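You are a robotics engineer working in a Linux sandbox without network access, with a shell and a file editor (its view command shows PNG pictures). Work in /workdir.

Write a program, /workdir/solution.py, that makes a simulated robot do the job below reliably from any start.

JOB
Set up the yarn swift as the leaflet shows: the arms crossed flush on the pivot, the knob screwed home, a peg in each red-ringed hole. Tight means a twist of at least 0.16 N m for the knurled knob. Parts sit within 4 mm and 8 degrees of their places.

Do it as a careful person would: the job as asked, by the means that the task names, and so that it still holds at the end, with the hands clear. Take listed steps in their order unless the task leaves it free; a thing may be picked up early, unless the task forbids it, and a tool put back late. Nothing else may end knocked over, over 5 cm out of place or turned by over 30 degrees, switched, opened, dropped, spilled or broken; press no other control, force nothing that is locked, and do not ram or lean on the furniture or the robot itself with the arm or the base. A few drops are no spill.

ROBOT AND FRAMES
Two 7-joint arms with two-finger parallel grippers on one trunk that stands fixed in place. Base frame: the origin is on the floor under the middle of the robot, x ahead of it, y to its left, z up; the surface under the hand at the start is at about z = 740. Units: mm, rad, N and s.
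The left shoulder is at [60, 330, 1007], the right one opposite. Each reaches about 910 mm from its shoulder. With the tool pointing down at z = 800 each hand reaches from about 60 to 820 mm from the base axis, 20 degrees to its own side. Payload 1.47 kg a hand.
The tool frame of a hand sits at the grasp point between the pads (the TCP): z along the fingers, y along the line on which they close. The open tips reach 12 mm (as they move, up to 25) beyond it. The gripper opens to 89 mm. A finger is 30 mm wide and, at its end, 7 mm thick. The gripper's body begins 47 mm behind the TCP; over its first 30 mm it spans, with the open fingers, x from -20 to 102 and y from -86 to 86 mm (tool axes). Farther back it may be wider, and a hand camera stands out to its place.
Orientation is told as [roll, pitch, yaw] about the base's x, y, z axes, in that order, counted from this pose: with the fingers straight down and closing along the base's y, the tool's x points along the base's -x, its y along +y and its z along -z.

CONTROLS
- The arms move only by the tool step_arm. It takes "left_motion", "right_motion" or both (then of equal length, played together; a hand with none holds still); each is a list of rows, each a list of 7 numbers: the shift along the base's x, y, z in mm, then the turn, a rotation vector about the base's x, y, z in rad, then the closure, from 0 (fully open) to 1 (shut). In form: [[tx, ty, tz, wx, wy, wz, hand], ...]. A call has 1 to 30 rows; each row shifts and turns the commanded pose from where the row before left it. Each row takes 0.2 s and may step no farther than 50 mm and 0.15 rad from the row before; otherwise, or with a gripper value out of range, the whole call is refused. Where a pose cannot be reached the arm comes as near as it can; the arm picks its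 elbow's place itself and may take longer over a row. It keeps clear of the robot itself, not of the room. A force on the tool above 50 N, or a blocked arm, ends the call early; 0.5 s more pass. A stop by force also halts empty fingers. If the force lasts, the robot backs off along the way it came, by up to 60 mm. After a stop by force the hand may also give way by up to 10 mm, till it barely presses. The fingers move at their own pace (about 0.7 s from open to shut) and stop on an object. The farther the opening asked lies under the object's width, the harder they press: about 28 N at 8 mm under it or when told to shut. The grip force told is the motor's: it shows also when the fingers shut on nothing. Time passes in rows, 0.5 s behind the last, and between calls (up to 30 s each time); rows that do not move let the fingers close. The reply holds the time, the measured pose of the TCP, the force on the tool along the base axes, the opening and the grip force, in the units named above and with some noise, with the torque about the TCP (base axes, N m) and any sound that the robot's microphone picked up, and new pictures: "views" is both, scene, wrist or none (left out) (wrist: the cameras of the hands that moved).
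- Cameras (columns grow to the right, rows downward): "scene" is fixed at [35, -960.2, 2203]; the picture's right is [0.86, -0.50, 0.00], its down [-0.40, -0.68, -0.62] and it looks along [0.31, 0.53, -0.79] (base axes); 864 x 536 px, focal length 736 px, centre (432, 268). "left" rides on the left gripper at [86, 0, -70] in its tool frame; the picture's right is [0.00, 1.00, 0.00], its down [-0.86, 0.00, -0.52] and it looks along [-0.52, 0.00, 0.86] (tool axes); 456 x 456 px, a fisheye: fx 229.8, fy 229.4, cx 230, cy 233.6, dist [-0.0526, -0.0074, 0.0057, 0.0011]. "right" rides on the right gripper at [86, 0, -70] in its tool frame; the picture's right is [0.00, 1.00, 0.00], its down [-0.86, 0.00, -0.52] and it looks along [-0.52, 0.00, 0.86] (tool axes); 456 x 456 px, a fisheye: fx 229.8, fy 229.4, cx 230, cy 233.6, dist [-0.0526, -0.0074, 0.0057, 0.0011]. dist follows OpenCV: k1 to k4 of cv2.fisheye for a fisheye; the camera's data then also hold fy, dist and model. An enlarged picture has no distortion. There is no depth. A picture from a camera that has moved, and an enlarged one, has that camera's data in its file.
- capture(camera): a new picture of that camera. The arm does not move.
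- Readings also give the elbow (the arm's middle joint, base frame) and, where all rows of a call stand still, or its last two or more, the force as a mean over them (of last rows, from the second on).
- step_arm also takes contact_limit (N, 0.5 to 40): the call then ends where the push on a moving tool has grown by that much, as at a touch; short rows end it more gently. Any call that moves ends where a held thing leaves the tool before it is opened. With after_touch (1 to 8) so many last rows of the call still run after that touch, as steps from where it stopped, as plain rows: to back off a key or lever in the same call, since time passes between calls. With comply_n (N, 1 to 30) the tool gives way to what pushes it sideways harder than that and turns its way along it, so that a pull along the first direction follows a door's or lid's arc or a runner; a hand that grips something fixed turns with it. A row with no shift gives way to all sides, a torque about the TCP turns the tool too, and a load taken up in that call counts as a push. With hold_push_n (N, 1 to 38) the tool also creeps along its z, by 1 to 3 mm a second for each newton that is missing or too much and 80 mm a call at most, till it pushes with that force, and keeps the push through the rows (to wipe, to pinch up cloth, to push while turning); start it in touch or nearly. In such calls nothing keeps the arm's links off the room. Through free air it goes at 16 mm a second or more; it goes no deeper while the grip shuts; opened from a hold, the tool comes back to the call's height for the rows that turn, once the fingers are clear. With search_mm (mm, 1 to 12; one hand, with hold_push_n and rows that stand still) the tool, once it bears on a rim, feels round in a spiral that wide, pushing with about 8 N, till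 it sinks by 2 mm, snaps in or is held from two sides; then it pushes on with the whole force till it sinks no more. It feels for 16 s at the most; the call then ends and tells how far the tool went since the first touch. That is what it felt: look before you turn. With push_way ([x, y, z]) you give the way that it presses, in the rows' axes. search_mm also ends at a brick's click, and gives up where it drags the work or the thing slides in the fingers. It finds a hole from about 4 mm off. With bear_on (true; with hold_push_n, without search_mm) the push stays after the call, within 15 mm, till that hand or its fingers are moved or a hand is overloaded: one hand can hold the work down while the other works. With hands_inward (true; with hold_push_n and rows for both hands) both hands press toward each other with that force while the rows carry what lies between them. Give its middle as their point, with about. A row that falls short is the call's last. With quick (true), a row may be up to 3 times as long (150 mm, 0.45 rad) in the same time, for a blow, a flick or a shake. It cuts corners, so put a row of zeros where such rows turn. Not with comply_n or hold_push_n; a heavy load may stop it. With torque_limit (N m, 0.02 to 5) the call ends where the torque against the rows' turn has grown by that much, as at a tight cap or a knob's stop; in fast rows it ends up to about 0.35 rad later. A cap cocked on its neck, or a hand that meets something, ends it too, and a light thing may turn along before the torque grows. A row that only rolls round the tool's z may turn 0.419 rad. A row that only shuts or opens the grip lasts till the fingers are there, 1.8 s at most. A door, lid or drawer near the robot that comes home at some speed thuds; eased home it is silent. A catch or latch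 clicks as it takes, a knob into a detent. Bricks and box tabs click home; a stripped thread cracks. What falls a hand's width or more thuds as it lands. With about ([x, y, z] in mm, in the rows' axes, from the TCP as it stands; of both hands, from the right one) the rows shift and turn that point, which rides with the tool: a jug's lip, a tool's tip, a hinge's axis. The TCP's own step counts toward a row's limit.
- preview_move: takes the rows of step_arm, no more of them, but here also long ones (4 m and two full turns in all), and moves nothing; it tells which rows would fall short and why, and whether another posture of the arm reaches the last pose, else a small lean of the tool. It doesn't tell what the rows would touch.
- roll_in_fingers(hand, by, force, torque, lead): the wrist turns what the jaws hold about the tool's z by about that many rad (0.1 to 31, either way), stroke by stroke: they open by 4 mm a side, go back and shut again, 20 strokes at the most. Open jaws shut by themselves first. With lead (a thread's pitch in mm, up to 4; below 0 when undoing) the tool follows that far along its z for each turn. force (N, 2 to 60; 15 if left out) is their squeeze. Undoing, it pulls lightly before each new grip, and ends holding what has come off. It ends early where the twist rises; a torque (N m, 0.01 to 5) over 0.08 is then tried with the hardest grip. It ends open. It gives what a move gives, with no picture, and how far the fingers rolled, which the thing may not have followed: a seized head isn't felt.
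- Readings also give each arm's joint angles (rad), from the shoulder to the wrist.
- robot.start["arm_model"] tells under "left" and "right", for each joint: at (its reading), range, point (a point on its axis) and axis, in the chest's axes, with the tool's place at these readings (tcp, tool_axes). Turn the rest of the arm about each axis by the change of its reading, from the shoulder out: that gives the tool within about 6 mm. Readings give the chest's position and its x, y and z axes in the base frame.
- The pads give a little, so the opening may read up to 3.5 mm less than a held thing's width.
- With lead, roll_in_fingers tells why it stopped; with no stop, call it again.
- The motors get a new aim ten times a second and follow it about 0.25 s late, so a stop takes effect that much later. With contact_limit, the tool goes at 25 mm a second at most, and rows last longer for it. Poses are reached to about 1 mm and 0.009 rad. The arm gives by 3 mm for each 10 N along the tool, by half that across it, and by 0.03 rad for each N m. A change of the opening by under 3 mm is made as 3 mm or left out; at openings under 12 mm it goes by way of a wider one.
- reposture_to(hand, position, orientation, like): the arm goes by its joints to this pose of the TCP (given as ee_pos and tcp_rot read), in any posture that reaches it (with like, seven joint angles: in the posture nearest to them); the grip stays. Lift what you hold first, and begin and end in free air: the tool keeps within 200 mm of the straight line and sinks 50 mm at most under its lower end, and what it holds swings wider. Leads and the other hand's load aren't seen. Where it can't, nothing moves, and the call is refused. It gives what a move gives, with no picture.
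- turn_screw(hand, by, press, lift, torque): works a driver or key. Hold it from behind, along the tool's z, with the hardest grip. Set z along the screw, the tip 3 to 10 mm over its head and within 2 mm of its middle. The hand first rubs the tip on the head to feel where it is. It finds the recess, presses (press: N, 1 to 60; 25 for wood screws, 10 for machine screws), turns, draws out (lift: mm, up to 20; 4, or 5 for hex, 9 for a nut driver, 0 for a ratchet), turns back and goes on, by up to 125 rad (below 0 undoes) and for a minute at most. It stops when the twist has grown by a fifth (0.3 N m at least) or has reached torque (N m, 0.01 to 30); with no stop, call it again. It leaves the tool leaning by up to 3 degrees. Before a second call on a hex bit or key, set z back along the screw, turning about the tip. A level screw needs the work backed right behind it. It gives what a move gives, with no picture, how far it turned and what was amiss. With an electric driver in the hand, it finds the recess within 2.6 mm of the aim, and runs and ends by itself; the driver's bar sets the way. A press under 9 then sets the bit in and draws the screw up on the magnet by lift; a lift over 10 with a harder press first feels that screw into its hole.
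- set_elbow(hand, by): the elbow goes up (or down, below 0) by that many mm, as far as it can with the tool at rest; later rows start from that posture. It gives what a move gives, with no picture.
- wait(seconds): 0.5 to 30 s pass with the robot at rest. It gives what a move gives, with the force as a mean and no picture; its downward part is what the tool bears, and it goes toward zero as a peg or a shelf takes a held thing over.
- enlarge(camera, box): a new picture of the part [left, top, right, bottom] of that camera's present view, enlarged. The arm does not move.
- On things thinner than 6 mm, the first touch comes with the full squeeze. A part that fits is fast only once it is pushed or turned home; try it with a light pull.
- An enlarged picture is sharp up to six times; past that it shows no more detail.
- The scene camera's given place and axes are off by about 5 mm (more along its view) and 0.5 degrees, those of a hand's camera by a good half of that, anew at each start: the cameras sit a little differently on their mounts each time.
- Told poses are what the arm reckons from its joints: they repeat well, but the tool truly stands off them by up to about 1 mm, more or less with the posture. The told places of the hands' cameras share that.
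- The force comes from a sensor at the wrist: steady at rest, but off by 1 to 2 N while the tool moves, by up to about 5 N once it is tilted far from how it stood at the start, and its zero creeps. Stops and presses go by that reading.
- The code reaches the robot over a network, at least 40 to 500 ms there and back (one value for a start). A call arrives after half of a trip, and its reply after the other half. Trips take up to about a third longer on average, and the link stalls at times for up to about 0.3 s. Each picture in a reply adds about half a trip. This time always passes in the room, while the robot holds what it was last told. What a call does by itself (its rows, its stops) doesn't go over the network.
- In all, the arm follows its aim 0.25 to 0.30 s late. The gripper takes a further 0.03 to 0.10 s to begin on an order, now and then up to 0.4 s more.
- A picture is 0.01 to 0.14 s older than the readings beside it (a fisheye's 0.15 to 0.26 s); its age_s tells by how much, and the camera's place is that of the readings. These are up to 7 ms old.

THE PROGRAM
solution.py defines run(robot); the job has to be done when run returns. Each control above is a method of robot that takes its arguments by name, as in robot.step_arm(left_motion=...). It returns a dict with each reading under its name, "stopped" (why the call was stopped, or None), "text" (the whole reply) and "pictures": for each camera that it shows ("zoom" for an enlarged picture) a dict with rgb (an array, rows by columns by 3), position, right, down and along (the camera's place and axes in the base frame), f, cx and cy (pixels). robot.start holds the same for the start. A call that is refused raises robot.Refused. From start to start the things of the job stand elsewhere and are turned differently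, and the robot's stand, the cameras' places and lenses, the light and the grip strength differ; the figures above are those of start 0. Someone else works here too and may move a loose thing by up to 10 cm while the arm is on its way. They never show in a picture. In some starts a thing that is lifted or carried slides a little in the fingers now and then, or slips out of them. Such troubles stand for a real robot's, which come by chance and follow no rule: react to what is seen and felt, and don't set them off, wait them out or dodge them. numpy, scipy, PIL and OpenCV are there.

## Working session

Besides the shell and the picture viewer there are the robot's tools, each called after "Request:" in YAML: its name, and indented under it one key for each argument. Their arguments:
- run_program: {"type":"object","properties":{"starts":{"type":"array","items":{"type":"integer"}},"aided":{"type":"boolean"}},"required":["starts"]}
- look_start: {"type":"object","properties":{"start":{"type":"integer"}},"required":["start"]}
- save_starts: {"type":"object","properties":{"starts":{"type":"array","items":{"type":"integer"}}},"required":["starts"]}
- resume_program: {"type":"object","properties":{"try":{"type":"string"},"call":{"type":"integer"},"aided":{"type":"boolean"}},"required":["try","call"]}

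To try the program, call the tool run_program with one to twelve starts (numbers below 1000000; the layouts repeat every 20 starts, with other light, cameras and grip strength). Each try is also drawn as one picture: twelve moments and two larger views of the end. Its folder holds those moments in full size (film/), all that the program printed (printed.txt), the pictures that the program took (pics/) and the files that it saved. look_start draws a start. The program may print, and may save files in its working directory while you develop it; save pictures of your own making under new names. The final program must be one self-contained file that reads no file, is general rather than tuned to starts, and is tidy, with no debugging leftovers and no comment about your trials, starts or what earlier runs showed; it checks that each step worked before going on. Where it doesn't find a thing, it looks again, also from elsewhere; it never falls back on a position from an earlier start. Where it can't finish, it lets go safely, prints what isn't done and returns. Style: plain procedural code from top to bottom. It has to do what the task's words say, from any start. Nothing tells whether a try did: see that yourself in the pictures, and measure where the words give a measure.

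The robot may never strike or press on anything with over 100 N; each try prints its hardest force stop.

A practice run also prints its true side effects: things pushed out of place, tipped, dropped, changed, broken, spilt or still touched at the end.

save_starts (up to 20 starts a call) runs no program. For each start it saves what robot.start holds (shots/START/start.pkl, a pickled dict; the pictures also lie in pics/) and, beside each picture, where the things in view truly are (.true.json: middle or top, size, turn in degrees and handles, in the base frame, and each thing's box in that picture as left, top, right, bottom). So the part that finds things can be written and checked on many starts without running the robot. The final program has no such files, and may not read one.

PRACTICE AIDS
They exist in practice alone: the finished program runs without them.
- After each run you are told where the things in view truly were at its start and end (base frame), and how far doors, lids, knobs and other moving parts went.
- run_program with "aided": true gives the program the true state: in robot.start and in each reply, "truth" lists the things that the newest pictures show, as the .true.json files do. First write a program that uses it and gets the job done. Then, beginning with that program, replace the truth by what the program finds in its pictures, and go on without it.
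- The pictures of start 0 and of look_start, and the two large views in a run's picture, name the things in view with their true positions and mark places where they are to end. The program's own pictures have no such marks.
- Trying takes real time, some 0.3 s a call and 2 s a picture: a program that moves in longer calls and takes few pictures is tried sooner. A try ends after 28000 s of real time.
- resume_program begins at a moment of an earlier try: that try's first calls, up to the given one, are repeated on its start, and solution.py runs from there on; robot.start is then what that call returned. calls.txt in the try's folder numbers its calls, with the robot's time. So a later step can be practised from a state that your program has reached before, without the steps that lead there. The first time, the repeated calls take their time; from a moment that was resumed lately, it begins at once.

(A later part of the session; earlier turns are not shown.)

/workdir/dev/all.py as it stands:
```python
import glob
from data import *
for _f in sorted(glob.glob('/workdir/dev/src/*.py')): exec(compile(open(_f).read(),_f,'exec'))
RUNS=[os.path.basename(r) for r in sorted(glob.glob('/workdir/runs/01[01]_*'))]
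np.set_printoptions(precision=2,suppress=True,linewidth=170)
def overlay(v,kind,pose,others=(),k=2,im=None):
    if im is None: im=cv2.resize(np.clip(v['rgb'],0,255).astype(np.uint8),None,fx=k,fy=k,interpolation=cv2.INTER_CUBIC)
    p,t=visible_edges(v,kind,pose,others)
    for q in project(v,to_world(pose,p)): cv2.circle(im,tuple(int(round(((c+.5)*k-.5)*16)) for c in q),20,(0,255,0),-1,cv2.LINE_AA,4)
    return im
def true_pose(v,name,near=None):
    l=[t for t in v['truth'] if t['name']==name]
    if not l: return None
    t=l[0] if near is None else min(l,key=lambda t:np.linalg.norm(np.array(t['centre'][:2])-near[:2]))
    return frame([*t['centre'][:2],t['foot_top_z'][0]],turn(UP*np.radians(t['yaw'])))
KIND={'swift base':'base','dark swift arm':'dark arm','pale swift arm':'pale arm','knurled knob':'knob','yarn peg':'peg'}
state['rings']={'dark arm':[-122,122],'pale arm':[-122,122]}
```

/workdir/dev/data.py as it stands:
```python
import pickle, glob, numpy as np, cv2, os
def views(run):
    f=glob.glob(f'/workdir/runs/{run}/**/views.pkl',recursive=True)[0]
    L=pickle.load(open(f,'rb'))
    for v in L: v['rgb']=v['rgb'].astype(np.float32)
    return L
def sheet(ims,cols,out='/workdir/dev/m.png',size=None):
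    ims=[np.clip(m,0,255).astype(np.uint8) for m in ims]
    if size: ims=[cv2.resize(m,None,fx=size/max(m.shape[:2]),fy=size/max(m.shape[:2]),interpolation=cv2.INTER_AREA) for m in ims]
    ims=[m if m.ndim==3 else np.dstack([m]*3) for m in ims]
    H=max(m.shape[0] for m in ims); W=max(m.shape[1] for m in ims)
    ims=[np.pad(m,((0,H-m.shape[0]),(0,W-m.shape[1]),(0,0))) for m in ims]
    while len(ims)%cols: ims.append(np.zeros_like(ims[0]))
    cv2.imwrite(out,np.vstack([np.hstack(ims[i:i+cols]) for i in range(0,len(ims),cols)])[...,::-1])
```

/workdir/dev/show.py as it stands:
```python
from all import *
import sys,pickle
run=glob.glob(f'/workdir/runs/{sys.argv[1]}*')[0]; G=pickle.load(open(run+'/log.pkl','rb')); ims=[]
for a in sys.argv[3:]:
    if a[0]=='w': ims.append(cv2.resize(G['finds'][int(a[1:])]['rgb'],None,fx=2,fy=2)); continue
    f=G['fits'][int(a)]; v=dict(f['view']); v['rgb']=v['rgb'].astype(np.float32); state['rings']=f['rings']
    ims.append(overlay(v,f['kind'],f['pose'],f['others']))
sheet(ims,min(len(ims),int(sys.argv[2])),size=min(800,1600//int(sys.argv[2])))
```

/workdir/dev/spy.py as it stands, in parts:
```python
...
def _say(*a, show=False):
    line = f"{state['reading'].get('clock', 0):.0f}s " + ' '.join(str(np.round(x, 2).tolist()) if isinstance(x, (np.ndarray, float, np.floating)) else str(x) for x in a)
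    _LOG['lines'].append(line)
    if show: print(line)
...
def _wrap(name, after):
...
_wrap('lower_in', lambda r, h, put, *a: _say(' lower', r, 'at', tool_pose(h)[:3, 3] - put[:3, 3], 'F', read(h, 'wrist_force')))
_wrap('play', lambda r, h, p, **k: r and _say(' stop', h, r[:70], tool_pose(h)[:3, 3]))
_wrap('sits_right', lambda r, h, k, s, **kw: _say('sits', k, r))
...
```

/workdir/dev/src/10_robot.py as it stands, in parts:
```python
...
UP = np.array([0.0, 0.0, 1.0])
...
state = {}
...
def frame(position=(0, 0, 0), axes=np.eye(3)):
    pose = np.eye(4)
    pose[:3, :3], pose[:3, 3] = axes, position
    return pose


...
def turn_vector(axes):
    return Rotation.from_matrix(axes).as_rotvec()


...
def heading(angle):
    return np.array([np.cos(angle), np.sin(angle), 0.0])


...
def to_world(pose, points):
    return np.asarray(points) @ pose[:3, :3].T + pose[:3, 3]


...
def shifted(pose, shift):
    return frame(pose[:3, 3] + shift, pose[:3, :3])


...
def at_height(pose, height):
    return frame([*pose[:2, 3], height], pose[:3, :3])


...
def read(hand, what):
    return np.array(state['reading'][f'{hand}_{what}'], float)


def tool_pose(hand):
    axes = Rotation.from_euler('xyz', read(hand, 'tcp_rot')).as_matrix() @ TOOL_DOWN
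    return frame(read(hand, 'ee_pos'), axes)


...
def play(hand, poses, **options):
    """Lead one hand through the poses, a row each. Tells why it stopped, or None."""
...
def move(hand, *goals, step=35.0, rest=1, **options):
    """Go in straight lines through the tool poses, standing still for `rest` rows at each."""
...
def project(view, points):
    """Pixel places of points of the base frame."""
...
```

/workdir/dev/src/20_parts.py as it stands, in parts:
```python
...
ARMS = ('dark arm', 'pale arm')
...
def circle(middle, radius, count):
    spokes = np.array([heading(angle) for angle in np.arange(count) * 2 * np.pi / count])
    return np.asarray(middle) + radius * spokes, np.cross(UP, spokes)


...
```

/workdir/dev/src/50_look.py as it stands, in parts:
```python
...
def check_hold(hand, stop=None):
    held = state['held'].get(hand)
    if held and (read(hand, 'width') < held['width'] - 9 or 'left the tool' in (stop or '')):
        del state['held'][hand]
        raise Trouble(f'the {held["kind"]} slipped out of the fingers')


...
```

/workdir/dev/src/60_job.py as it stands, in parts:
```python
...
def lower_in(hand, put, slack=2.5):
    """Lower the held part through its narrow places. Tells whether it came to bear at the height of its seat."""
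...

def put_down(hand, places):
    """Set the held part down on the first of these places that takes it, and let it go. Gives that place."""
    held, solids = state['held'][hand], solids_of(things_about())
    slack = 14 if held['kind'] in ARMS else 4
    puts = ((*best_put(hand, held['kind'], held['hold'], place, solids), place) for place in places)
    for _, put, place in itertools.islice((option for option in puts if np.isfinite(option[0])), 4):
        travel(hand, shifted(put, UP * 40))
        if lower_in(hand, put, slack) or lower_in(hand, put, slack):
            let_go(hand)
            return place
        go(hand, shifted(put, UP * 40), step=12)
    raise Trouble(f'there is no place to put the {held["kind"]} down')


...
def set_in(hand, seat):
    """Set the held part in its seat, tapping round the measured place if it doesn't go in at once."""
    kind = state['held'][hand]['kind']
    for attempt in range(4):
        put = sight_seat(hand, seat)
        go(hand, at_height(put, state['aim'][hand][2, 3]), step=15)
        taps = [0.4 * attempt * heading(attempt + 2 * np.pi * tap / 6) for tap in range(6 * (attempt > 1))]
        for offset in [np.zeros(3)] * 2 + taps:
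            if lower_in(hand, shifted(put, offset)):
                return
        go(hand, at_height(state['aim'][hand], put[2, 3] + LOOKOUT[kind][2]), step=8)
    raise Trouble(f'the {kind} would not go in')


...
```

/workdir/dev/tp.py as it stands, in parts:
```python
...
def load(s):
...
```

View /workdir/runs/025_start30/film.png

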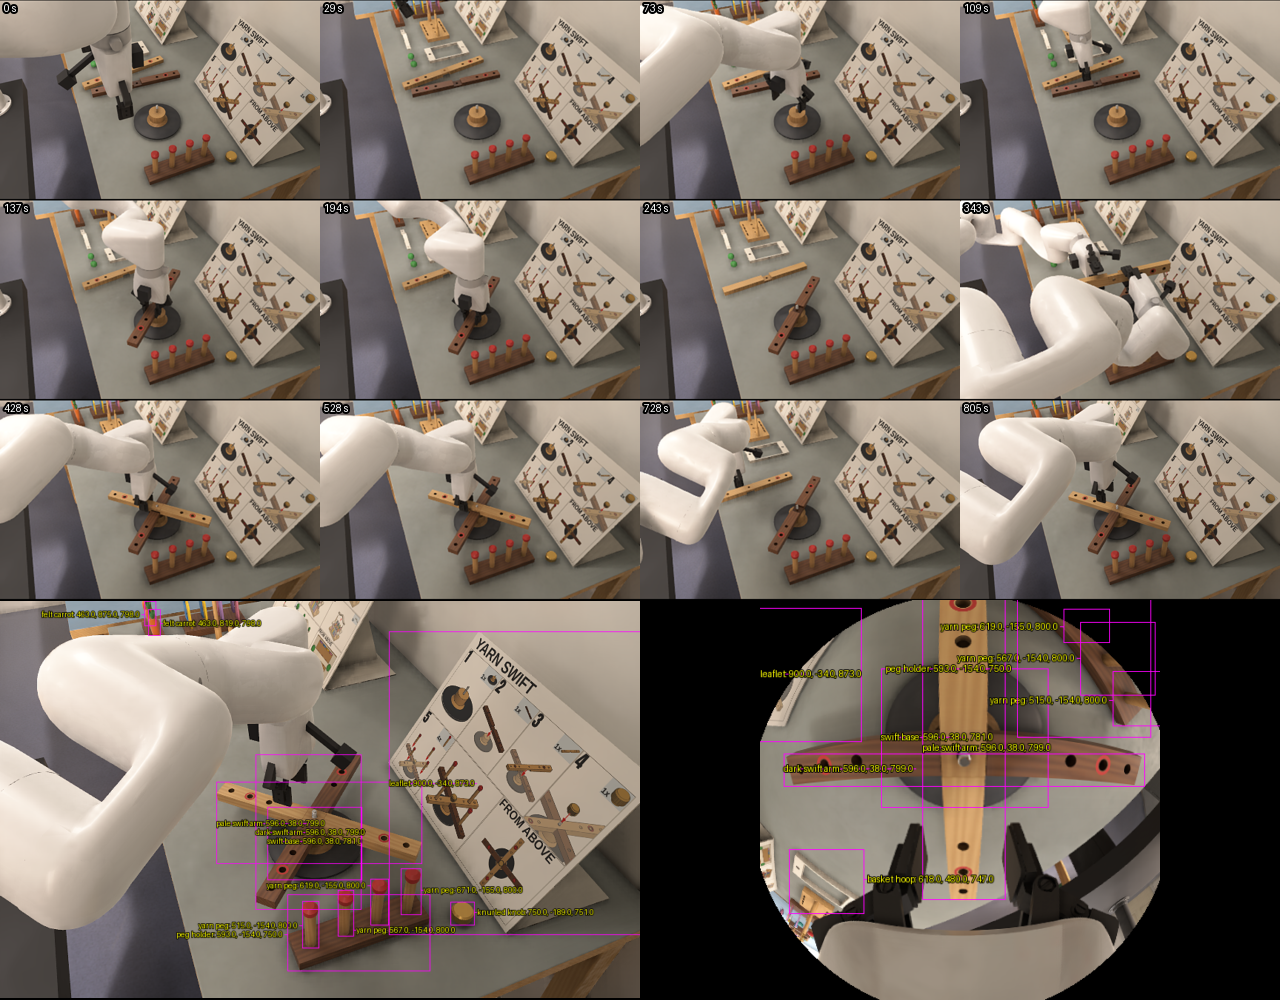

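```bash
cd /workdir && grep -h calibrate runs/025_start30/log.txt; for r in runs/019_*; do echo -n "$r: "; grep -E "lower|pick" $r/log.txt | awk '{ if ($2=="pick") printf "| %s %s ", substr($4,1,4), ($4=="dark"||$4=="pale")?substr($6,1,1):substr($5,1,1); else printf "%s", ($3=="True")?"+":"x" }'; echo; done; grep -E "fit (8[2-9]|12[89]|13[0-3]) " runs/025_start30/log.txt; cd dev; python show.py 025_start30 2 82 83 131 132
```

```text
277s calibrate right base True [-1.6, 3.79, 0.77]
300s calibrate left base True [-0.78, -0.01, 1.9]
runs/019_start24: | dark l +| pale l +| knob r +| peg r +| peg r +| peg r +| peg r +
runs/019_start25: | dark l | dark r +| dark r +| dark r +| dark r xxxxxxxxxxxxxxxxxx
runs/019_start26: | dark l +| pale l xxxxxxxxxxxxxxxxxxx+| knob r +| peg l +| peg l +| peg r +| peg r +
runs/019_start27: | dark r +| pale r +| knob r +| peg l +| peg r +| peg r +| peg r +
runs/019_start28: | dark r +| pale l +| knob r +| peg r +| peg r +| peg r +| peg r +
runs/019_start30: | dark l xxxx+| pale l | pale l x+| pale l +| pale l +| pale l +| pale l +
runs/019_start31: | dark l x+| pale l +| knob r +| peg r +| peg l +| peg l +| peg r +
runs/019_start32: | dark l xx+| pale l xxx+| knob l +| peg l +| peg l +| peg l +| peg l +
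runs/019_start34: | dark r +| pale r x+x| knob r +| peg r +| peg r +| peg r +| peg r +
runs/019_start37: | dark l +| pale r xxxxxxxxx+| knob r +| peg r +| peg r +| peg r +| peg r x+
runs/019_start38: | dark r +| pale r x+| knob r +| peg r +| peg r | peg r +| peg r +| peg r +| peg r +
runs/019_start39: | dark r +| pale r +| knob r +| peg r +| peg r +| peg r +| peg r +| peg r +| peg r +| peg r +| peg r +| peg r +| peg r +| peg r +
412s  fit 82 pale arm held 0.89 d [-0.89, -1.02, 1.57] [0.21, 0.94, 0.25] at [548.67, -8.35, 867.75]
412s  fit 83 dark arm  0.9 d [-0.61, -0.92, 0.87] [-1.28, -0.84, -0.21] at [595.67, 36.94, 790.88]
444s  fit 84 pale arm held 0.88 d [0.07, -0.04, -1.28] [0.05, -0.89, -0.0] at [550.25, -10.22, 864.96]
444s  fit 85 dark arm  0.91 d [-1.29, 1.55, 0.39] [-1.2, -0.65, -0.39] at [595.38, 36.73, 790.39]
467s  fit 86 pale arm held 0.92 d [-0.02, 0.01, 0.03] [-0.05, -0.0, -0.02] at [550.58, -9.24, 865.8]
467s  fit 87 dark arm  0.9 d [-0.53, 1.43, 1.03] [-1.08, -0.55, 0.01] at [595.5, 36.92, 791.03]
549s  fit 88 pale arm held 0.92 d [-0.01, -0.01, -0.06] [0.01, -0.09, -0.01] at [550.07, -9.07, 865.23]
549s  fit 89 dark arm  0.93 d [0.36, 1.15, 0.52] [-1.21, -0.67, 0.29] at [596.36, 37.54, 790.53]
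728s  fit 128 pale arm  0.93 d [-0.3, -0.76, -1.45] [-0.02, 0.0, -0.04] at [481.16, 259.45, 740.28]
743s  fit 129 pale arm held 0.88 d [0.11, -0.26, -0.68] [-0.08, -0.26, 0.07] at [547.72, -10.62, 865.42]
743s  fit 130 dark arm  0.9 d [2.66, -1.95, 0.3] [-1.33, -0.85, -0.97] at [596.74, 37.45, 790.31]
777s  fit 131 pale arm held 0.89 d [0.02, -0.1, -0.41] [-0.14, -0.4, -0.04] at [551.44, -8.31, 865.72]
777s  fit 132 dark arm  0.92 d [-1.04, 1.84, 0.78] [-1.15, -0.69, 0.05] at [596.46, 37.62, 790.79]
804s  fit 133 pale arm  0.96 d [1.94, 0.49, -0.15] [-0.19, 0.19, 0.19] at [595.96, 38.36, 789.85]
```

View /workdir/dev/m.png

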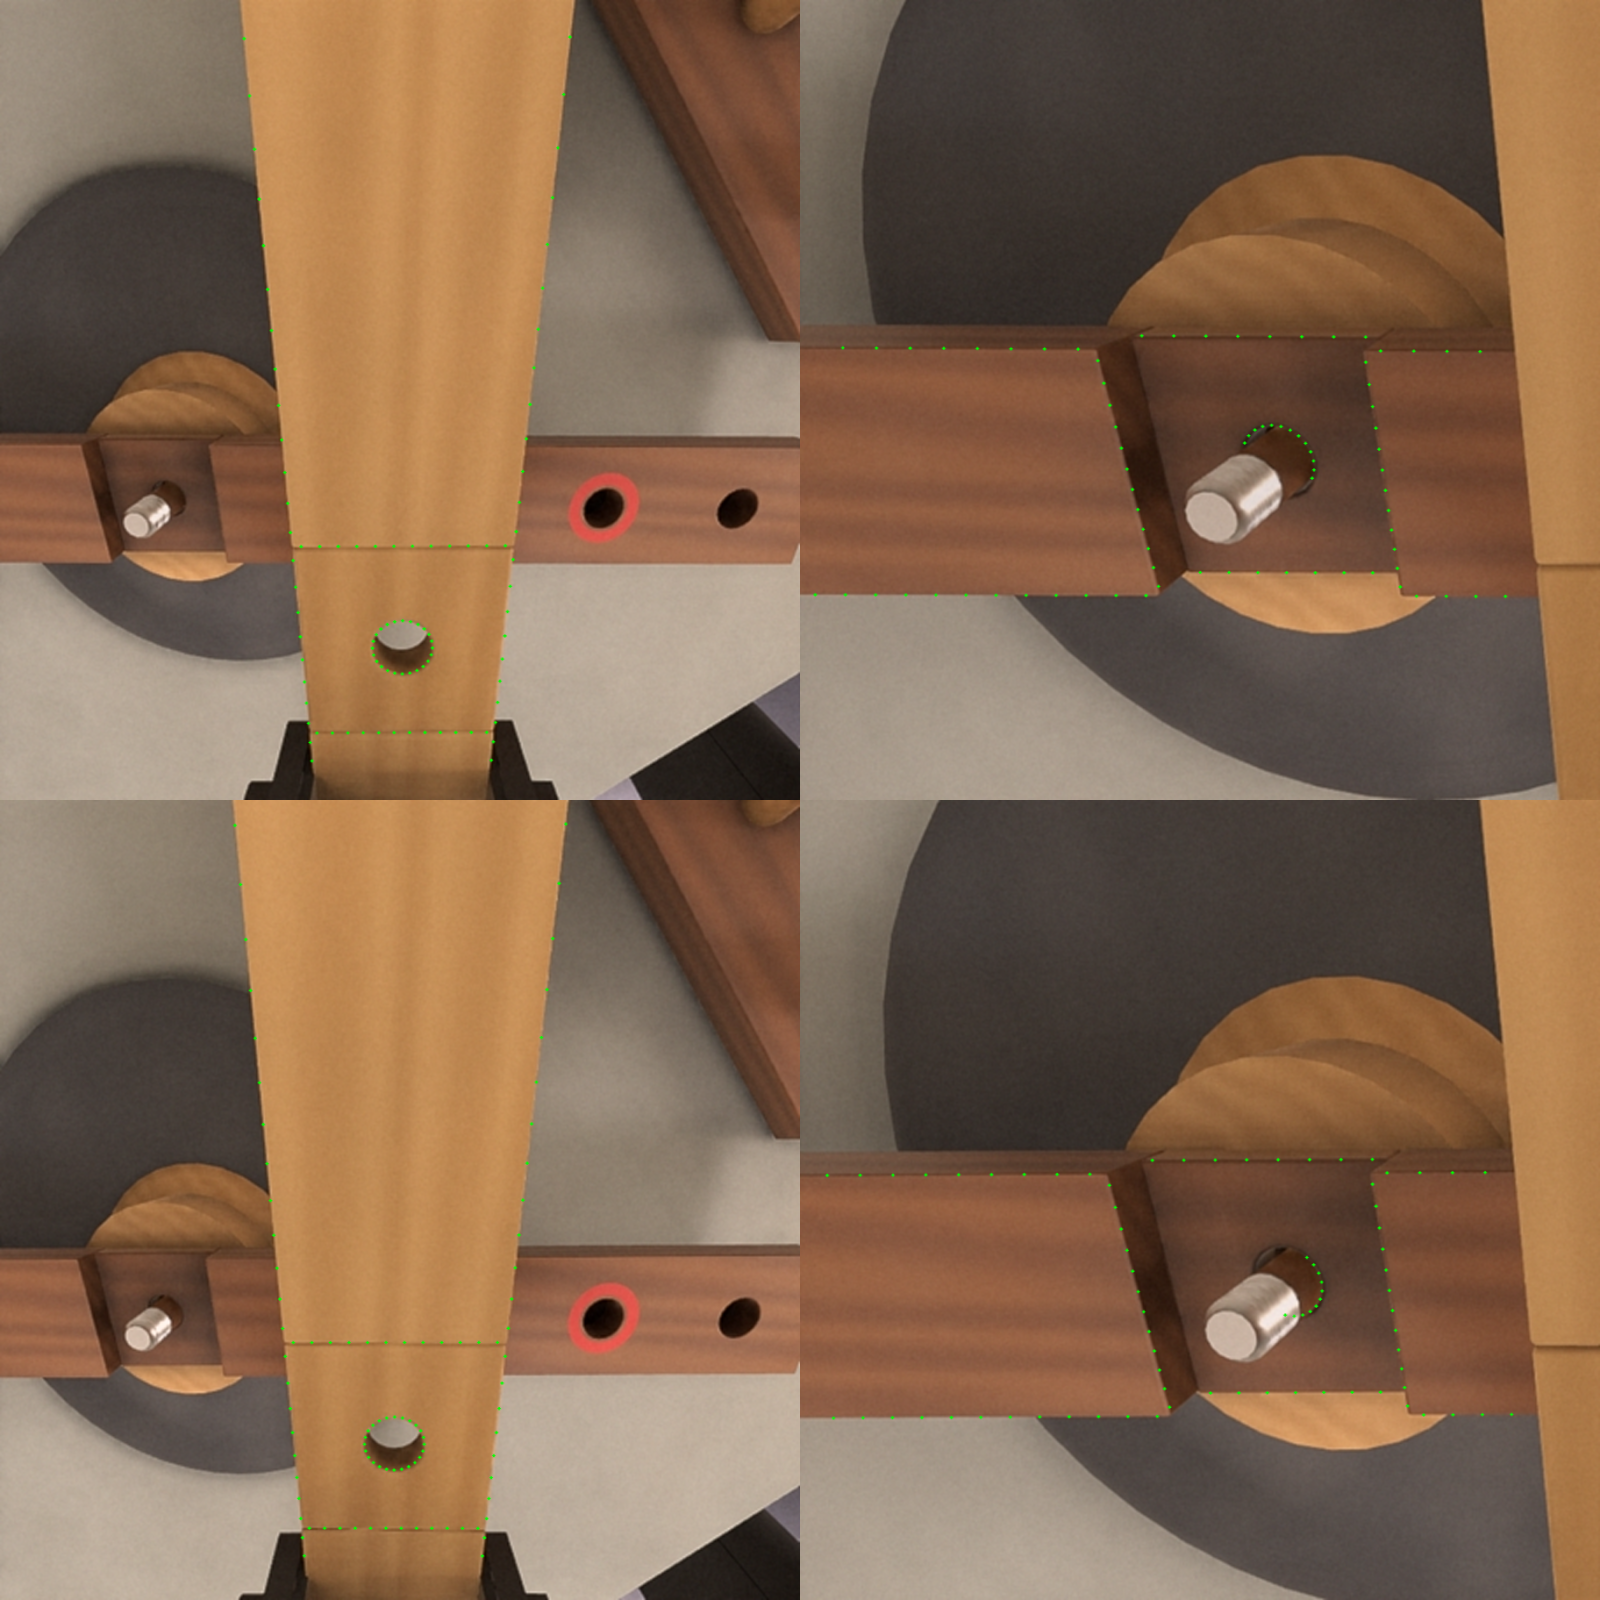

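```bash
cd /workdir && grep -n "" runs/025_start30/calls.txt | sed -n '150,185p' | cut -c1-160; cd dev; cat > z.py <<'E'
from all import *
import pickle
G=pickle.load(open('/workdir/runs/025_start30/log.pkl','rb'))
ims=[]
for i in (3,4,83,132):
    f=G['fits'][i]; v=dict(f['view']); P=f['pose'].copy()
    if f['kind']!='base': P=P@frame([0,0,-50])
    c=project(v,to_world(P,[0,0,66])); s=v['f']*20/np.linalg.norm(to_world(P,[0,0,66])-v['pose'][:3,3])
    k=800/(2*s); M=np.array([[k,0,400-k*c[0]],[0,k,400-k*c[1]]])
    im=cv2.warpAffine(np.clip(v['rgb'].astype(np.float32)*1.5,0,255).astype(np.uint8),M,(800,800),flags=cv2.INTER_CUBIC)
    for r,z,col in ((4,68.5,(0,255,0)),(4.5,68.5,(0,255,255)),(4.5,59 if f['kind']!='base' else 50,(0,255,255)),(4,80,(0,255,0))):
        for p in project(v,to_world(P,circle([0,0,z],r,24)[0])):
            cv2.circle(im,tuple((M@[*p,1]).round().astype(int).tolist()),2,col,-1)
    ims.append(im)
sheet(ims,2,size=700)
E
python z.py
```

```text
150:150 349.6 s step_arm
151:151 351.3 s set_elbow
152:152 358.9 s step_arm
153:153 362.8 s step_arm
154:154 364.9 s step_arm
155:155 366.3 s step_arm
156:156 369.4 s step_arm
157:157 370.9 s step_arm
158:158 372.4 s step_arm
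159:159 373.8 s step_arm
160:160 377.3 s step_arm
161:161 379.2 s step_arm
162:162 381.5 s step_arm
163:163 385.1 s step_arm
164:164 385.7 s capture
165:165 390.0 s step_arm
166:166 390.5 s capture
167:167 393.6 s step_arm
168:168 394.1 s enlarge
169:169 398.5 s step_arm
170:170 399.0 s enlarge
171:171 400.9 s step_arm
172:172 403.6 s step_arm
173:173 405.4 s step_arm
174:174 407.9 s step_arm
175:175 411.8 s step_arm
176:176 412.4 s enlarge
177:177 413.3 s enlarge
178:178 415.9 s step_arm
179:179 418.8 s step_arm
180:180 420.3 s step_arm
181:181 421.8 s step_arm
182:182 423.4 s step_arm
183:183 426.6 s step_arm
184:184 428.2 s step_arm
185:185 429.7 s step_arm
```

View /workdir/dev/m.png

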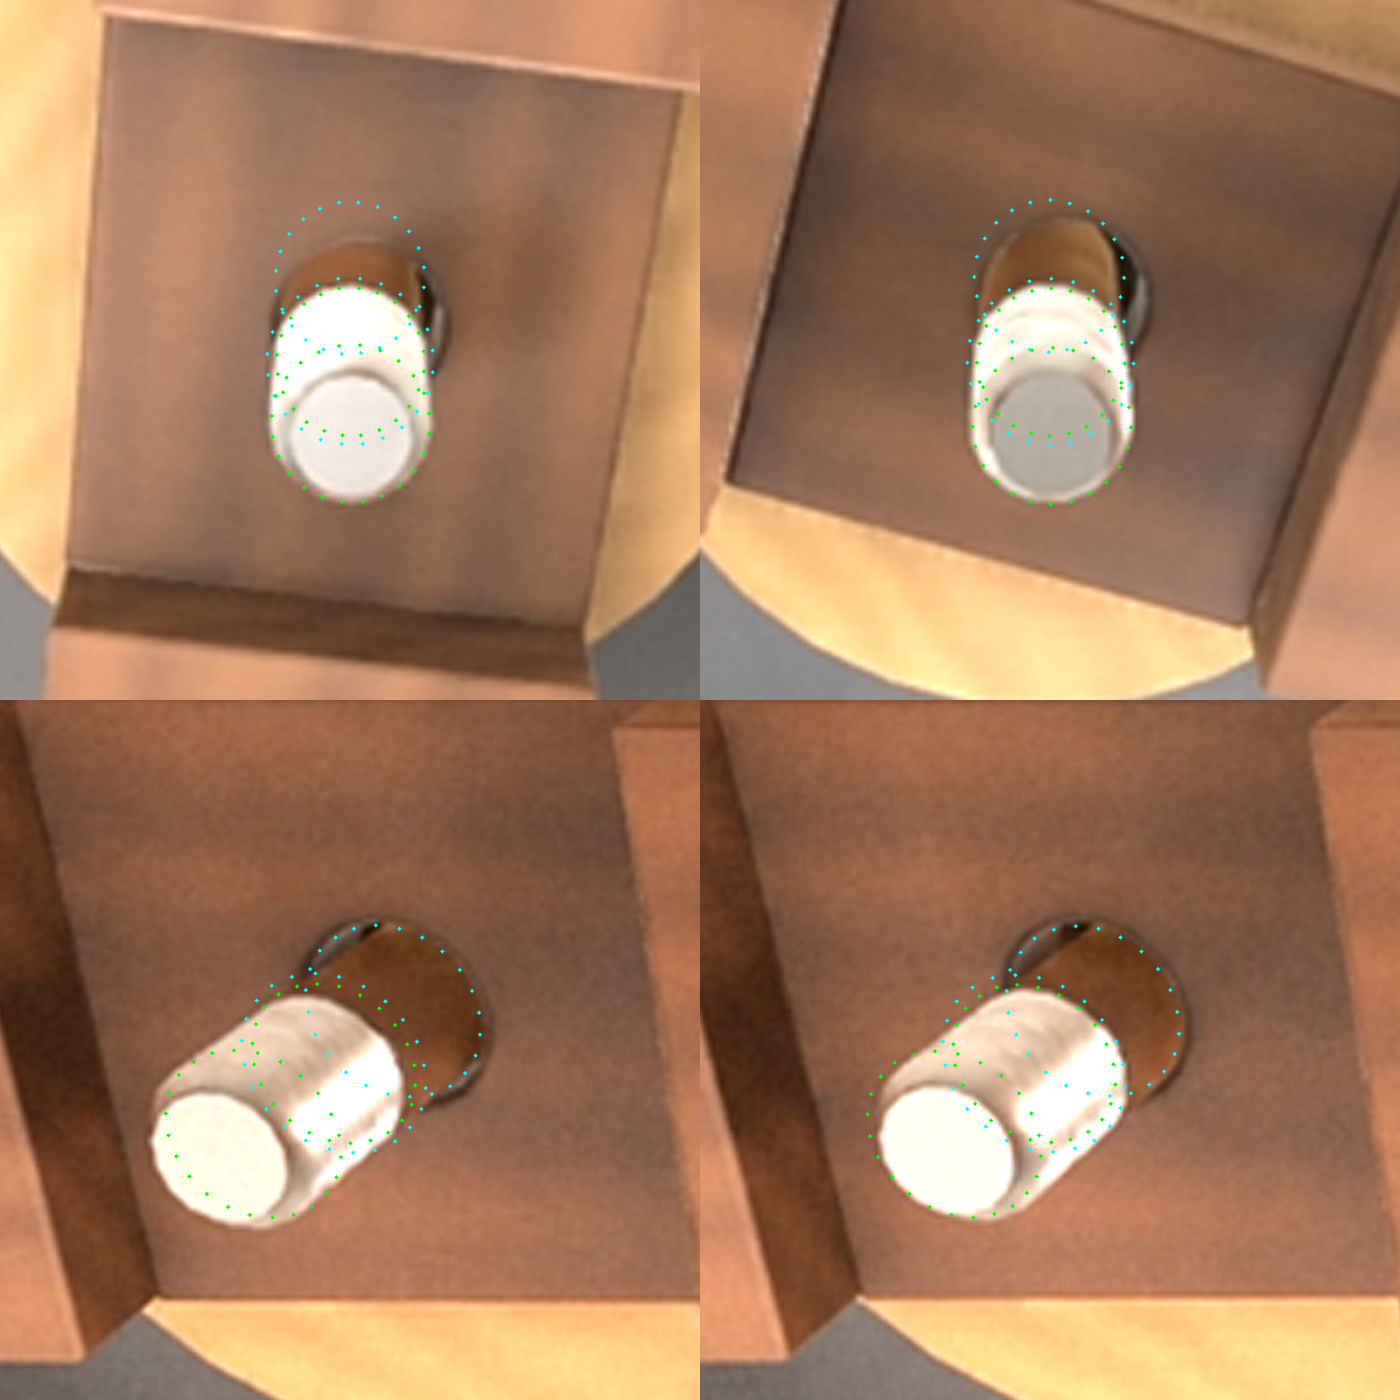

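```bash
cd /workdir && sed -n '185,190p' runs/025_start30/calls.txt; cat dev/src/10_robot.py > solution.py; cat >> solution.py <<'E'

def sink(hand, goal, step, force):
    return move(hand, goal, step=step, rest=0, contact_limit=force) is None

def steer(hand, goal, within=0.35):
    for attempt in range(6):
        here = tool_pose(hand)
        miss, skew = goal[:3,3] - here[:3,3], turn_vector(goal[:3, :3] @ here[:3, :3].T)
        state['aim'][hand] = here
        if np.linalg.norm(miss * [1, 1, 0.4]) < within + 0.08 * attempt and np.linalg.norm(skew) < 0.008:
            return
        move(hand, goal if np.linalg.norm(skew) > 0.006 else shifted(here, miss), step=8)

def run(robot):
    h='right'
    state.update(robot=robot, reading=robot.start, aim={}, width={h:0}, shoulder={h:np.array([60,-330,1007.])})
    state['aim'][h]=tool_pose(h); put=at_height(tool_pose(h),815.6)
    def rep(tag):
        print(tag, np.round(tool_pose(h)[:3,3]-put[:3,3],1), read(h,'wrist_force'), read(h,'torque'), round(state['reading']['clock']), (state['reading']['stopped'] or '')[:40])
    rep('start')
    rng=np.random.default_rng(1)
    for trial in range(9):
        off=np.r_[rng.normal(size=2)*0.5,0] if trial>2 else np.zeros(3)
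        move(h, at_height(state['aim'][h],put[2,3]+13), step=5)
        steer(h, shifted(put, off+UP*11.5))
        sink(h, shifted(state['aim'][h], -UP*20), 1.5, 4)
        rep(f'{trial} touch')
        if tool_pose(h)[2,3]-put[2,3]<3: continue
        here=state['aim'][h]; m=trial%3
        if m==0:
            way=[shifted(here,1.6*np.sin(4*t)*heading(t)) for t in np.linspace(0,np.pi,29)[1:]]
            play(h,way,hold_push_n=3,push_way=[0,0,-1])
        elif m==1:
            way=[shifted(here,min(t/3,1.8)*heading(t)) for t in np.linspace(0,5*np.pi,29)[1:]]+[here]*2
            play(h,way,hold_push_n=3,push_way=[0,0,-1])
        else:
            play(h,[here]*3,hold_push_n=4,search_mm=2,push_way=[0,0,-1]); print(state['reading']['text'][:330])
        state['aim'][h]=tool_pose(h)
        rep(f'  method {m}')
E
```

```text
185 429.7 s step_arm
186 431.8 s step_arm
187 433.7 s step_arm
188 435.1 s step_arm
189 436.6 s step_arm
190 438.1 s step_arm
```

Request:
resume_program:
  try: "025_start30"
  call: 186

```text
start 30: the program ran to its end; ended at 579 s after 57 calls; force stops 0; side effects: swift upper is still touched; picture: runs/026_start30/film.png
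truly, at the start (base frame, mm): swift base middle [595.0, 38.0, 781.0], turned -128.0 degrees; dark swift arm middle [592.0, 251.0, 749.0], turned -3.0 degrees; pale swift arm middle [567.0, 337.0, 749.0], turned -171.0 degrees; yarn peg middle [515.0, -154.0, 800.0], turned -91.0 degrees; yarn peg middle [567.0, -154.0, 800.0], turned -91.0 degrees; yarn peg middle [619.0, -155.0, 800.0], turned -91.0 degrees; yarn peg middle [671.0, -155.0, 800.0], turned -91.0 degrees; knurled knob middle [750.0, -189.0, 751.0], turned -126.0 degrees; peg holder middle [593.0, -154.0, 750.0], turned -91.0 degrees; knob nut middle [458.0, 438.0, 752.0], turned -90.0 degrees; knob nut middle [458.0, 500.0, 752.0], turned -90.0 degrees; basket hoop middle [618.0, 480.0, 747.0], turned 0.0 degrees
truly, at the end (base frame, mm): swift base middle [593.0, 39.0, 781.0], turned -128.0 degrees; dark swift arm middle [594.0, 39.0, 799.0], turned 45.0 degrees; pale swift arm middle [593.0, 39.0, 801.0], turned -45.0 degrees; yarn peg middle [515.0, -154.0, 800.0], turned -91.0 degrees; yarn peg middle [567.0, -154.0, 800.0], turned -91.0 degrees; yarn peg middle [619.0, -155.0, 800.0], turned -91.0 degrees; yarn peg middle [671.0, -155.0, 800.0], turned -91.0 degrees; knurled knob middle [750.0, -189.0, 751.0], turned -126.0 degrees; peg holder middle [593.0, -154.0, 750.0], turned -91.0 degrees; leaflet middle [900.0, -34.0, 873.0], turned -92.0 degrees; basket handle middle [463.0, 660.0, 757.0], turned -90.0 degrees; knob nut middle [458.0, 438.0, 752.0], turned -90.0 degrees; knob nut middle [458.0, 500.0, 752.0], turned -90.0 degrees; felt carrot middle [463.0, 819.0, 798.0], turned -90.0 degrees; basket hoop middle [618.0, 480.0, 747.0], turned 0.0 degrees; felt carrot middle [463.0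, 875.0, 798.0], turned -90.0 degrees
 force
  method 0 [ 0.5 -0.2  1.3] [ 1.4 -0.3  1.8] [ 0.05 -0.03  0.02] 450 
1 touch [1.  0.1 9.5] [ 1.  -1.5 -2. ] [ 0.05  0.04 -0.01] 463 stopped in row 5 (right hand): the force
  method 1 [0.9 0.3 1.4] [-0.9 -2.3  3. ] [ 0.01  0.04 -0.05] 470 
2 touch [ 0.4 -0.5  3. ] [ 3.2 -1.8 -2. ] [0.09 0.04 0.05] 479 stopped in row 9 (right hand): the force
clock: 497.2
left_ee_pos: [243.2, 616.7, 1059.5]
left_tcp_rot: [0.002, 0.0, -2.142]
left_wrist_force: [-0.5, -0.7, -0.2]
left_mean force: [-0.43, -0.7, -0.11]
left_torque: [0.1, -0.08, -0.01]
left_width: 60.5
left_gripper_force: 0.0
left_joint angles: [-3.049, 0.747, 2.379, 2.192, -0.487, 1.543, 0.496]
left_elbow: [-107.1, 382.1
  method 2 [1.7 0.5 1.4] [0.6 1.3 2.3] [0.08 0.01 0.02] 497 
3 touch [ 0.5 -0.1  9.7] [ 2.3 -1.7 -1.6] [0.06 0.02 0.03] 507 stopped in row 4 (right hand): the force
  method 0 [0.9 0.2 8.3] [ 0.8 -4.3  1.8] [-0.07 -0.03 -0.09] 513 
4 touch [ 0.7  0.  10.2] [ 2.6 -1.9 -1.6] [0.06 0.02 0.03] 518 stopped in row 4 (right hand): the force
  method 1 [0.5 0.1 1.6] [ 1.8 -3.6  2.9] [ 0.    0.02 -0.03] 525 
5 touch [0.6 0.4 9.7] [ 3.  -2.  -2.5] [0.08 0.07 0.03] 533 stopped in row 3 (right hand): the force
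clock: 537.9
left_ee_pos: [243.2, 616.7, 1059.5]
left_tcp_rot: [0.002, 0.0, -2.142]
left_wrist_force: [-0.3, -0.6, -0.4]
left_mean force: [-0.42, -0.66, -0.36]
left_torque: [0.09, -0.06, -0.01]
left_width: 60.5
left_gripper_force: 0.0
left_joint angles: [-3.049, 0.749, 2.379, 2.192, -0.487, 1.543, 0.496]
left_elbow: [-107.1, 382
  method 2 [ 1.1 -0.1  1.7] [0.1 0.  0.6] [0.09 0.04 0.01] 538 stopped in row 3 (right hand): it sank a
6 touch [0.3 0.  9.1] [ 2.5 -2.1 -2.2] [0.11 0.06 0.03] 548 stopped in row 4 (right hand): the force
  method 0 [0.7 0.6 8.7] [ 0.9 -4.7  0.4] [-0.02  0.02 -0.09] 554 
7 touch [0.3 0.4 9.4] [ 2.4 -2.4 -1.6] [0.1  0.02 0.01] 561 stopped in row 5 (right hand): the force
  method 1 [0.5 0.5 1.5] [ 1.6 -3.4  2.8] [-0.02  0.01 -0.03] 568 
8 touch [ 0.1 -0.1  9.5] [ 2.9 -1.9 -2.1] [0.05 0.06 0.02] 574 stopped in row 5 (right hand): the force
clock: 578.5
left_ee_pos: [243.2, 616.7, 1059.5]
left_tcp_rot: [0.002, 0.0, -2.142]
left_wrist_force: [-0.2, -0.6, -0.5]
left_mean force: [-0.23, -0.63, -0.55]
left_torque: [0.1, -0.03, -0.01]
left_width: 60.5
left_gripper_force: 0.0
left_joint angles: [-3.049, 0.749, 2.379, 2.192, -0.489, 1.543, 0.496]
left_elbow: [-107.1, 382.
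  method 2 [ 0.1 -0.3  1.5] [ 0.2 -0.3  0.2] [0.04 0.07 0.01] 578 stopped in row 3 (right hand): it sank a
```

```bash
cd /workdir && python - <<'E'
p='dev/src/60_job.py'; s=open(p).read()
s=s.replace('''def put_down(hand, places):''','''def wiggle_in(hand, put):
    """Lead a part that has caught on an edge round a small spiral, pushing lightly. Tells whether it sank to its seat."""
    start = state['aim'][hand]
    spiral = [shifted(start, min(angle / 3, 1.8) * heading(angle)) for angle in np.linspace(0.6, 5 * np.pi, 25)]
    stop = play(hand, spiral + [start] * 5, hold_push_n=3, push_way=[0, 0, -1])
    state['aim'][hand] = tool_pose(hand)
    check_hold(hand, stop)
    return abs(tool_pose(hand)[2, 3] - put[2, 3]) < 3


def put_down(hand, places):''')
s=s.replace('''            if lower_in(hand, shifted(put, offset)):
                return
''','''            if lower_in(hand, shifted(put, offset)) or kind in ARMS and wiggle_in(hand, put):
                return
''')
s=s.replace("for tap in range(6 * (attempt > 1))]","for tap in range(6 * (attempt > 1 and kind not in ARMS))]")
open(p,'w').write(s)
p='dev/spy.py'; s=open(p).read()
s=s.replace("_wrap('play',","_wrap('wiggle_in', lambda r, h, put: _say(' wiggle', r, 'at', tool_pose(h)[:3, 3] - put[:3, 3], 'F', read(h, 'wrist_force')))\n_wrap('play',")
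open(p,'w').write(s)
E
cat dev/mock.py
```

```text
# logic test: kinematic mock robot, find/fit answered from the truth. usage: mock.py MODE first last [-v]
import sys,pickle,json,time,io,contextlib,traceback
import all as A
from all import *
G=A.__dict__
class Refused(Exception): pass
class Mock:
    Refused=Refused
    def __init__(s,seed,mode):
        s.rng=np.random.default_rng(seed); L=seed%20; s.start=pickle.load(open(f'/workdir/shots/{L}/start.pkl','rb')); s.mode=mode
        T={}
        for f in glob.glob(f'/workdir/shots/{L}/pics/*.true.json'):
            J=json.load(open(f)); J=J if isinstance(J,list) else J['things']
            for t in J: T[(t['name'],tuple(t['centre']))]=t
        P=lambda t:frame([*t['centre'][:2],t['foot_top_z'][0]],turn(UP*np.radians(t['yaw'])))
        s.parts=[dict(kind=KIND[k[0]],pose=P(t),on=False) for k,t in T.items() if k[0] in KIND]
        s.base=[p for p in s.parts if p['kind']=='base'][0]; s.base['on']=True
        s.leaf=[frame([*t['centre'][:2],TABLE],turn(UP*np.radians(t['yaw']+90)))@frame([-96.5,0,0]) for k,t in T.items() if k[0]=='leaflet']
        H=[p['pose'][:3,3] for p in s.parts if p['kind']=='peg']; s.holes=[frame(h,turn(UP*bearing(H[0]-H[-1]))) for h in H]
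        connect(s); s.pose={h:tool_pose(h) for h in HANDS}; s.w={h:88.9 for h in HANDS}; s.held={}; s.screw=0; s.tq=0; s.clock=0; s.notes=[]; s.j7={h:wrist_twist(h) for h in HANDS}
        s.grips=0; s.event=int(s.rng.integers(1,3 if '-a' in sys.argv else 8)); s.since=0; s.delay=s.rng.integers(1,9); s.done=False
    def note(s,t):
        if any(f.name=='spin_cross' for f in traceback.extract_stack()) and t[:3]=='HIT' and 'arm' in t: return
        if t[:3] in('HIT','RAM','REF','REL','rea'): t+=' in '+'/'.join([f.name for f in traceback.extract_stack() if 'src/' in f.filename and f.name not in('run','persist','play','move','go')][-3:])
        if t not in s.notes: s.notes.append(t)
    def reply(s,stop=None):
        r={'stopped':stop,'text':'','clock':s.clock}
        for h in HANDS:
            r.update({h+'_ee_pos':s.pose[h][:3,3].tolist(),h+'_tcp_rot':Rotation.from_matrix(s.pose[h][:3,:3]@TOOL_DOWN).as_euler('xyz').tolist(),h+'_width':s.w[h],h+'_wrist_force':[0,0,0],h+'_torque':[0,0,s.tq],h+'_gripper_force':0,
              h+'_joint angles':[0]*6+[s.j7[h]*(1 if h=='left' else -1)]})
        return r
    def pic(s,h): return dict(s.start['pictures'][h])
    def capture(s,camera): return {'pictures':{camera:s.pic(camera)}}
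    def enlarge(s,camera,box):
        assert 0<=box[0]<box[2]<=456 and 0<=box[1]<box[3]<=456,box
        return {'pictures':{'zoom':s.pic(camera)}}
    def set_elbow(s,**k): return s.reply()
    def support(s,p):
        k,q=p['kind'],p['pose']; d=apart(q,s.base['pose'])
        if k in ARMS and d<2: return 790
        if k=='knob' and d<2 and q[2,2]>.99: return 816
        if k=='peg' and q[2,2]>.99:
            if any(apart(q,h)<2 for h in s.holes): return 747
            if any(o['on'] and o['kind'] in ARMS and min(np.linalg.norm(to_world(o['pose'],[x,0,0])[:2]-q[:2,3]) for x in (-122,122))<2 for o in s.parts): return 795
        return 740
    def free(s,p,pose,gap=3):
        sol=solids_of([(o['kind'],o['pose']) for o in s.parts if o is not p]+[('leaflet',l) for l in s.leaf]+[('holder',h) for h in s.holes])
        return room([pose],part_balls(p['kind']),sol)>gap
    def fall(s,p):
        k=p['kind']; at=to_world(p['pose'],GRIP_POINT[k] if k not in ARMS else (0,0,0))
        for n in range(500):
            ax=turn(UP*(s.rng.uniform(0,7) if k not in ARMS else bearing(p['pose'][:3,0])+s.rng.normal()*.3))
            if k=='peg': ax=ax@LYING_PEG[:3,:3]
            if k in ARMS: ax=ax@turn([s.rng.integers(4)*np.pi/2,0,0])
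            if k=='knob': ax=ax@turn([0,s.rng.choice([0,np.pi/2,np.pi]),0])
            q=frame(at+np.r_[s.rng.normal(size=2)*(30+n),0]-ax@(GRIP_POINT[k] if k not in ARMS else (0,0,0)),ax); q=shifted(q,UP*(TABLE-lowest(k,q)))
            if s.free(p,q): break
        p['pose']=q; s.note(f'fell {k} {to_world(q,GRIP_POINT[k])[:2].round()} up {q[2,2]:.0f}')
    def shove(s):
        for n in range(200):
            d=heading(s.rng.uniform(0,7))*s.rng.uniform(60,100); p=s.parts[s.rng.integers(len(s.parts))] if s.rng.random()<.5 else s.base
            if any(p is o for o,_ in s.held.values()): continue
            group=[o for o in s.parts if o['on']] if p['on'] else [o for o in s.parts if o['kind']=='peg' and not o['on'] and not any(o is x for x,_ in s.held.values())] if p['kind']=='peg' else [p]
            rest=[o for o in s.parts if not any(o is g for g in group) and not any(o is x for x,_ in s.held.values())]
            sol=solids_of([(o['kind'],o['pose']) for o in rest]+[('leaflet',l) for l in s.leaf]+[('holder',h) for h in s.holes if p['on'] or p['kind']!='peg'])
            if any(room([shifted(g['pose'],d)],part_balls(g['kind']) if g['kind']!='base' else np.array([[0,0,5,82.]]),sol)<2 for g in group): continue
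            if min(np.linalg.norm((p['pose'][:3,3]+d-state['shoulder'][h])[:2]) for h in HANDS)>720: continue
            for g in group: g['pose']=shifted(g['pose'],d)
            if p['kind']=='peg' and not p['on']: s.holes=[shifted(h,d) for h in s.holes]
            return s.note(f"shoved {'swift' if p['on'] else p['kind']} to {p['pose'][:2,3].round()}")
    def step_arm(s,left_motion=None,right_motion=None,contact_limit=None,torque_limit=None):
        h='left' if left_motion else 'right'; rows=np.array(left_motion or right_motion); assert 0<len(rows)<=30; s.clock+=.8+.2*len(rows)
        for row in rows:
            old=s.pose[h]; roll=not row[:3].any() and np.linalg.norm(np.cross(row[3:6],old[:3,2]))<1e-3
            if np.linalg.norm(row[:3])>50 or np.linalg.norm(row[3:6])>(.419 if roll else .15): s.note('REFUSED'); raise Refused(str(row))
            new=frame(old[:3,3]+row[:3],turn(row[3:6])@old[:3,:3]); w=88.9*(1-row[6])
            if reach_margin(h,new)<-15 and s.clock>20: s.note(f'reach {h} {reach_margin(h,new)//20*20:.0f}')
            if h in s.held and w>s.gw:
                p=s.held.pop(h)[0]; sup=s.support(p); s.tq=0
                if p['on']: pass
                elif any(p is o for o,_ in s.held.values()): s.note('passed')
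                elif abs(lowest(p['kind'],p['pose'])-sup)>3: s.fall(p); s.note('RELEASED IN AIR')
                else:
                    p['on']=sup>760
                    if p['kind'] in ARMS and .3<abs(p['pose'][2,1])<.9: p['pose']=rolled(p['pose'],-np.arctan2(p['pose'][2,1],p['pose'][2,2])/(np.pi/2)); s.note('laid over')
            if h not in s.held and w<5<s.w[h]:
                for p in s.parts:
                    if p['kind']!='base' and (dr:=[d for q in (p['pose'],spun(p['pose'],np.pi)) for d in ((0,27,47,70) if p['kind']=='peg' else (0,50)) if (abs(to_local(old,to_world(q,grip_point(p['kind'],d)))-[0,0,12])<[12,6,13+6*(p['kind'] in ARMS)]).all()]):
                        s.gw=16 if dr[0] and p['kind']=='peg' else 18 if p['kind'] in ARMS and abs(old[:3,1]@p['pose'][:3,2])>.7 else GRIP_WIDTH[p['kind']]
                        s.held[h]=(p,np.linalg.inv(old)@p['pose'])
                        if not (p['kind']=='knob' and p['on']): p['on']=False; s.grips+=1; s.since=0
            s.w[h]=s.gw if h in s.held else w
            s.pose[h]=new; s.j7[h]+=wrap(swing_and_twist(h,new)[1]-s.j7[h])
            if h in s.held:
                p,hold=s.held[h]
                if p['on']:
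                    s.screw-=row[5]; p['pose'][2,3]=max(808.5,816-s.screw*.2); s.tq=max(0,s.screw-38)*.6
                    if torque_limit and s.tq>torque_limit: return s.reply('torque')
                    continue
                p['pose']=new@hold; under=s.support(p)-lowest(p['kind'],p['pose'])
                if under>0 and row[2]<0:
                    s.pose[h]=shifted(new,UP*under); p['pose']=s.pose[h]@hold
                    if not contact_limit: s.note('RAM')
                    return s.reply('force')
                s.since+=np.linalg.norm(row[:3])>5
            elif contact_limit and abs(row[5])>.005:
                for p in s.parts:
                    if p['on'] and p['kind']!='base': p['pose']=circled(p['pose'],s.base['pose'][:3,3],row[5]*.8)
                s.note('spin'); continue
            if s.grips==s.event and s.since>=s.delay+4 and not s.done and h in s.held:
                s.done=True
                if s.mode=='drop': s.fall(s.held.pop(h)[0]); s.w[h]=0; return s.reply('the held thing left the tool')
                if s.mode=='shove': s.shove(); s.calm=s.clock+12
            if s.clock>getattr(s,'calm',0):
                things=[(o['kind'],o['pose']) for o in s.parts if not any(o is x for x,_ in s.held.values())]+[('leaflet',l) for l in s.leaf]
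                for k,q in things:
                    sol=solids_of([(k,q)])
                    if np.linalg.norm(q[:3,3]-new[:3,3])>520: continue
                    if room([new],gripper_balls(s.w[h]),sol)<-4: s.note(f'HIT {k} with hand')
                    if h in s.held and not(k in('base',)+ARMS and s.support(s.held[h][0])>760) and room([s.held[h][0]['pose']],part_balls(s.held[h][0]['kind']),sol)<-5: s.note(f"HIT {k} with {s.held[h][0]['kind']}"); '-d' in sys.argv and print(k,room([s.held[h][0]['pose']],part_balls(s.held[h][0]['kind']),sol),s.held[h][0]['pose'][:3,3].round(),np.degrees(bearing(s.held[h][0]['pose'][:3,0])).round(),q[:3,3].round(),file=sys.stderr)
        return s.reply()
def mfind(views,look,middle,reach,count=1,floor=0.0,things=()):
    out=[]; kind=look.replace('lying ','')
    if kind=='cross': return [(.9,at_height([p['pose'] for p in M.parts if p['kind']=='dark arm'][0],TABLE))]
    if kind=='leaflet': out=[(.9,l) for l in M.leaf]
    for p in M.parts:
        q=p['pose']
        if p['kind']!=kind or abs(lowest(kind,q)-TABLE-floor)>9 or any(p is o for o,_ in M.held.values()) or any(k==kind and apart(t,q)<15 for k,t in things): continue
        if kind=='peg' and (q[2,2]<.5)!=(look!='peg'): continue
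        c=to_world(q,GRIP_POINT[kind]) if kind in('knob','peg') else to_world(q,UP*9)
        ang=bearing(-q[:3,2]) if look=='lying peg' else bearing(q[:3,0])%np.pi if kind in ARMS else 0
        if (abs(c[:2]-np.array(middle)[:2])<=np.array(reach)+1).all(): out.append((.95,frame([*(c[:2]+M.rng.normal(size=2)),TABLE+floor],turn(UP*ang))))
    return (out+[(.1,frame([*middle[:2],TABLE+floor]))]*count)[:count]
def mfit(view,kind,guess,spread,pivot=(0,0,0),others=()):
    for p in M.parts:
        q=p['pose']
        if p['kind']!=kind: continue
        q=max([q,spun(q,np.pi)],key=lambda a:a[:3,0]@guess[:3,0]) if kind in ARMS else frame(q[:3,3],turn(swing_between(guess[:3,2],q[:3,2]))@guess[:3,:3])
        if np.linalg.norm(to_world(q,pivot)-to_world(guess,pivot))<14 and q[:3,2]@guess[:3,2]>.9 and q[:3,0]@guess[:3,0]>.9 and in_picture(view,project(view,to_world(q,pivot)),20): return q,.9
    return guess,.1
def mtop(views,grid,h,*a):
    o=np.zeros((*grid.shape[:2],len(COLOURS))); o[1]=1; return o
G.update(find=mfind,fit=mfit,top_view=mtop)
if __name__=='__main__':
  for seed in range(int(sys.argv[2]),int(sys.argv[3])):
    M=Mock(seed,sys.argv[1]); t0=time.time(); buf=io.StringIO()
    with contextlib.redirect_stdout(buf):
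        try: G['run'](M)
        except Exception: print(traceback.format_exc()[-700:])
    L=buf.getvalue().strip().split('\n'); ok=all(p['on'] for p in M.parts) and M.screw>38.3
    odd=not ok or any(n[:3] in('HIT','RAM','REF','REL','rea') for n in M.notes) or len(L)>2
    if odd or '-v' in sys.argv: print(seed,'OK' if ok else 'FAIL',f'{M.clock:.0f}s/{time.time()-t0:.0f}s',M.notes,*(dict.fromkeys(L[:-1]) if ok else dict.fromkeys(L)),flush=True)
    else: print('.',end='',flush=True)
```

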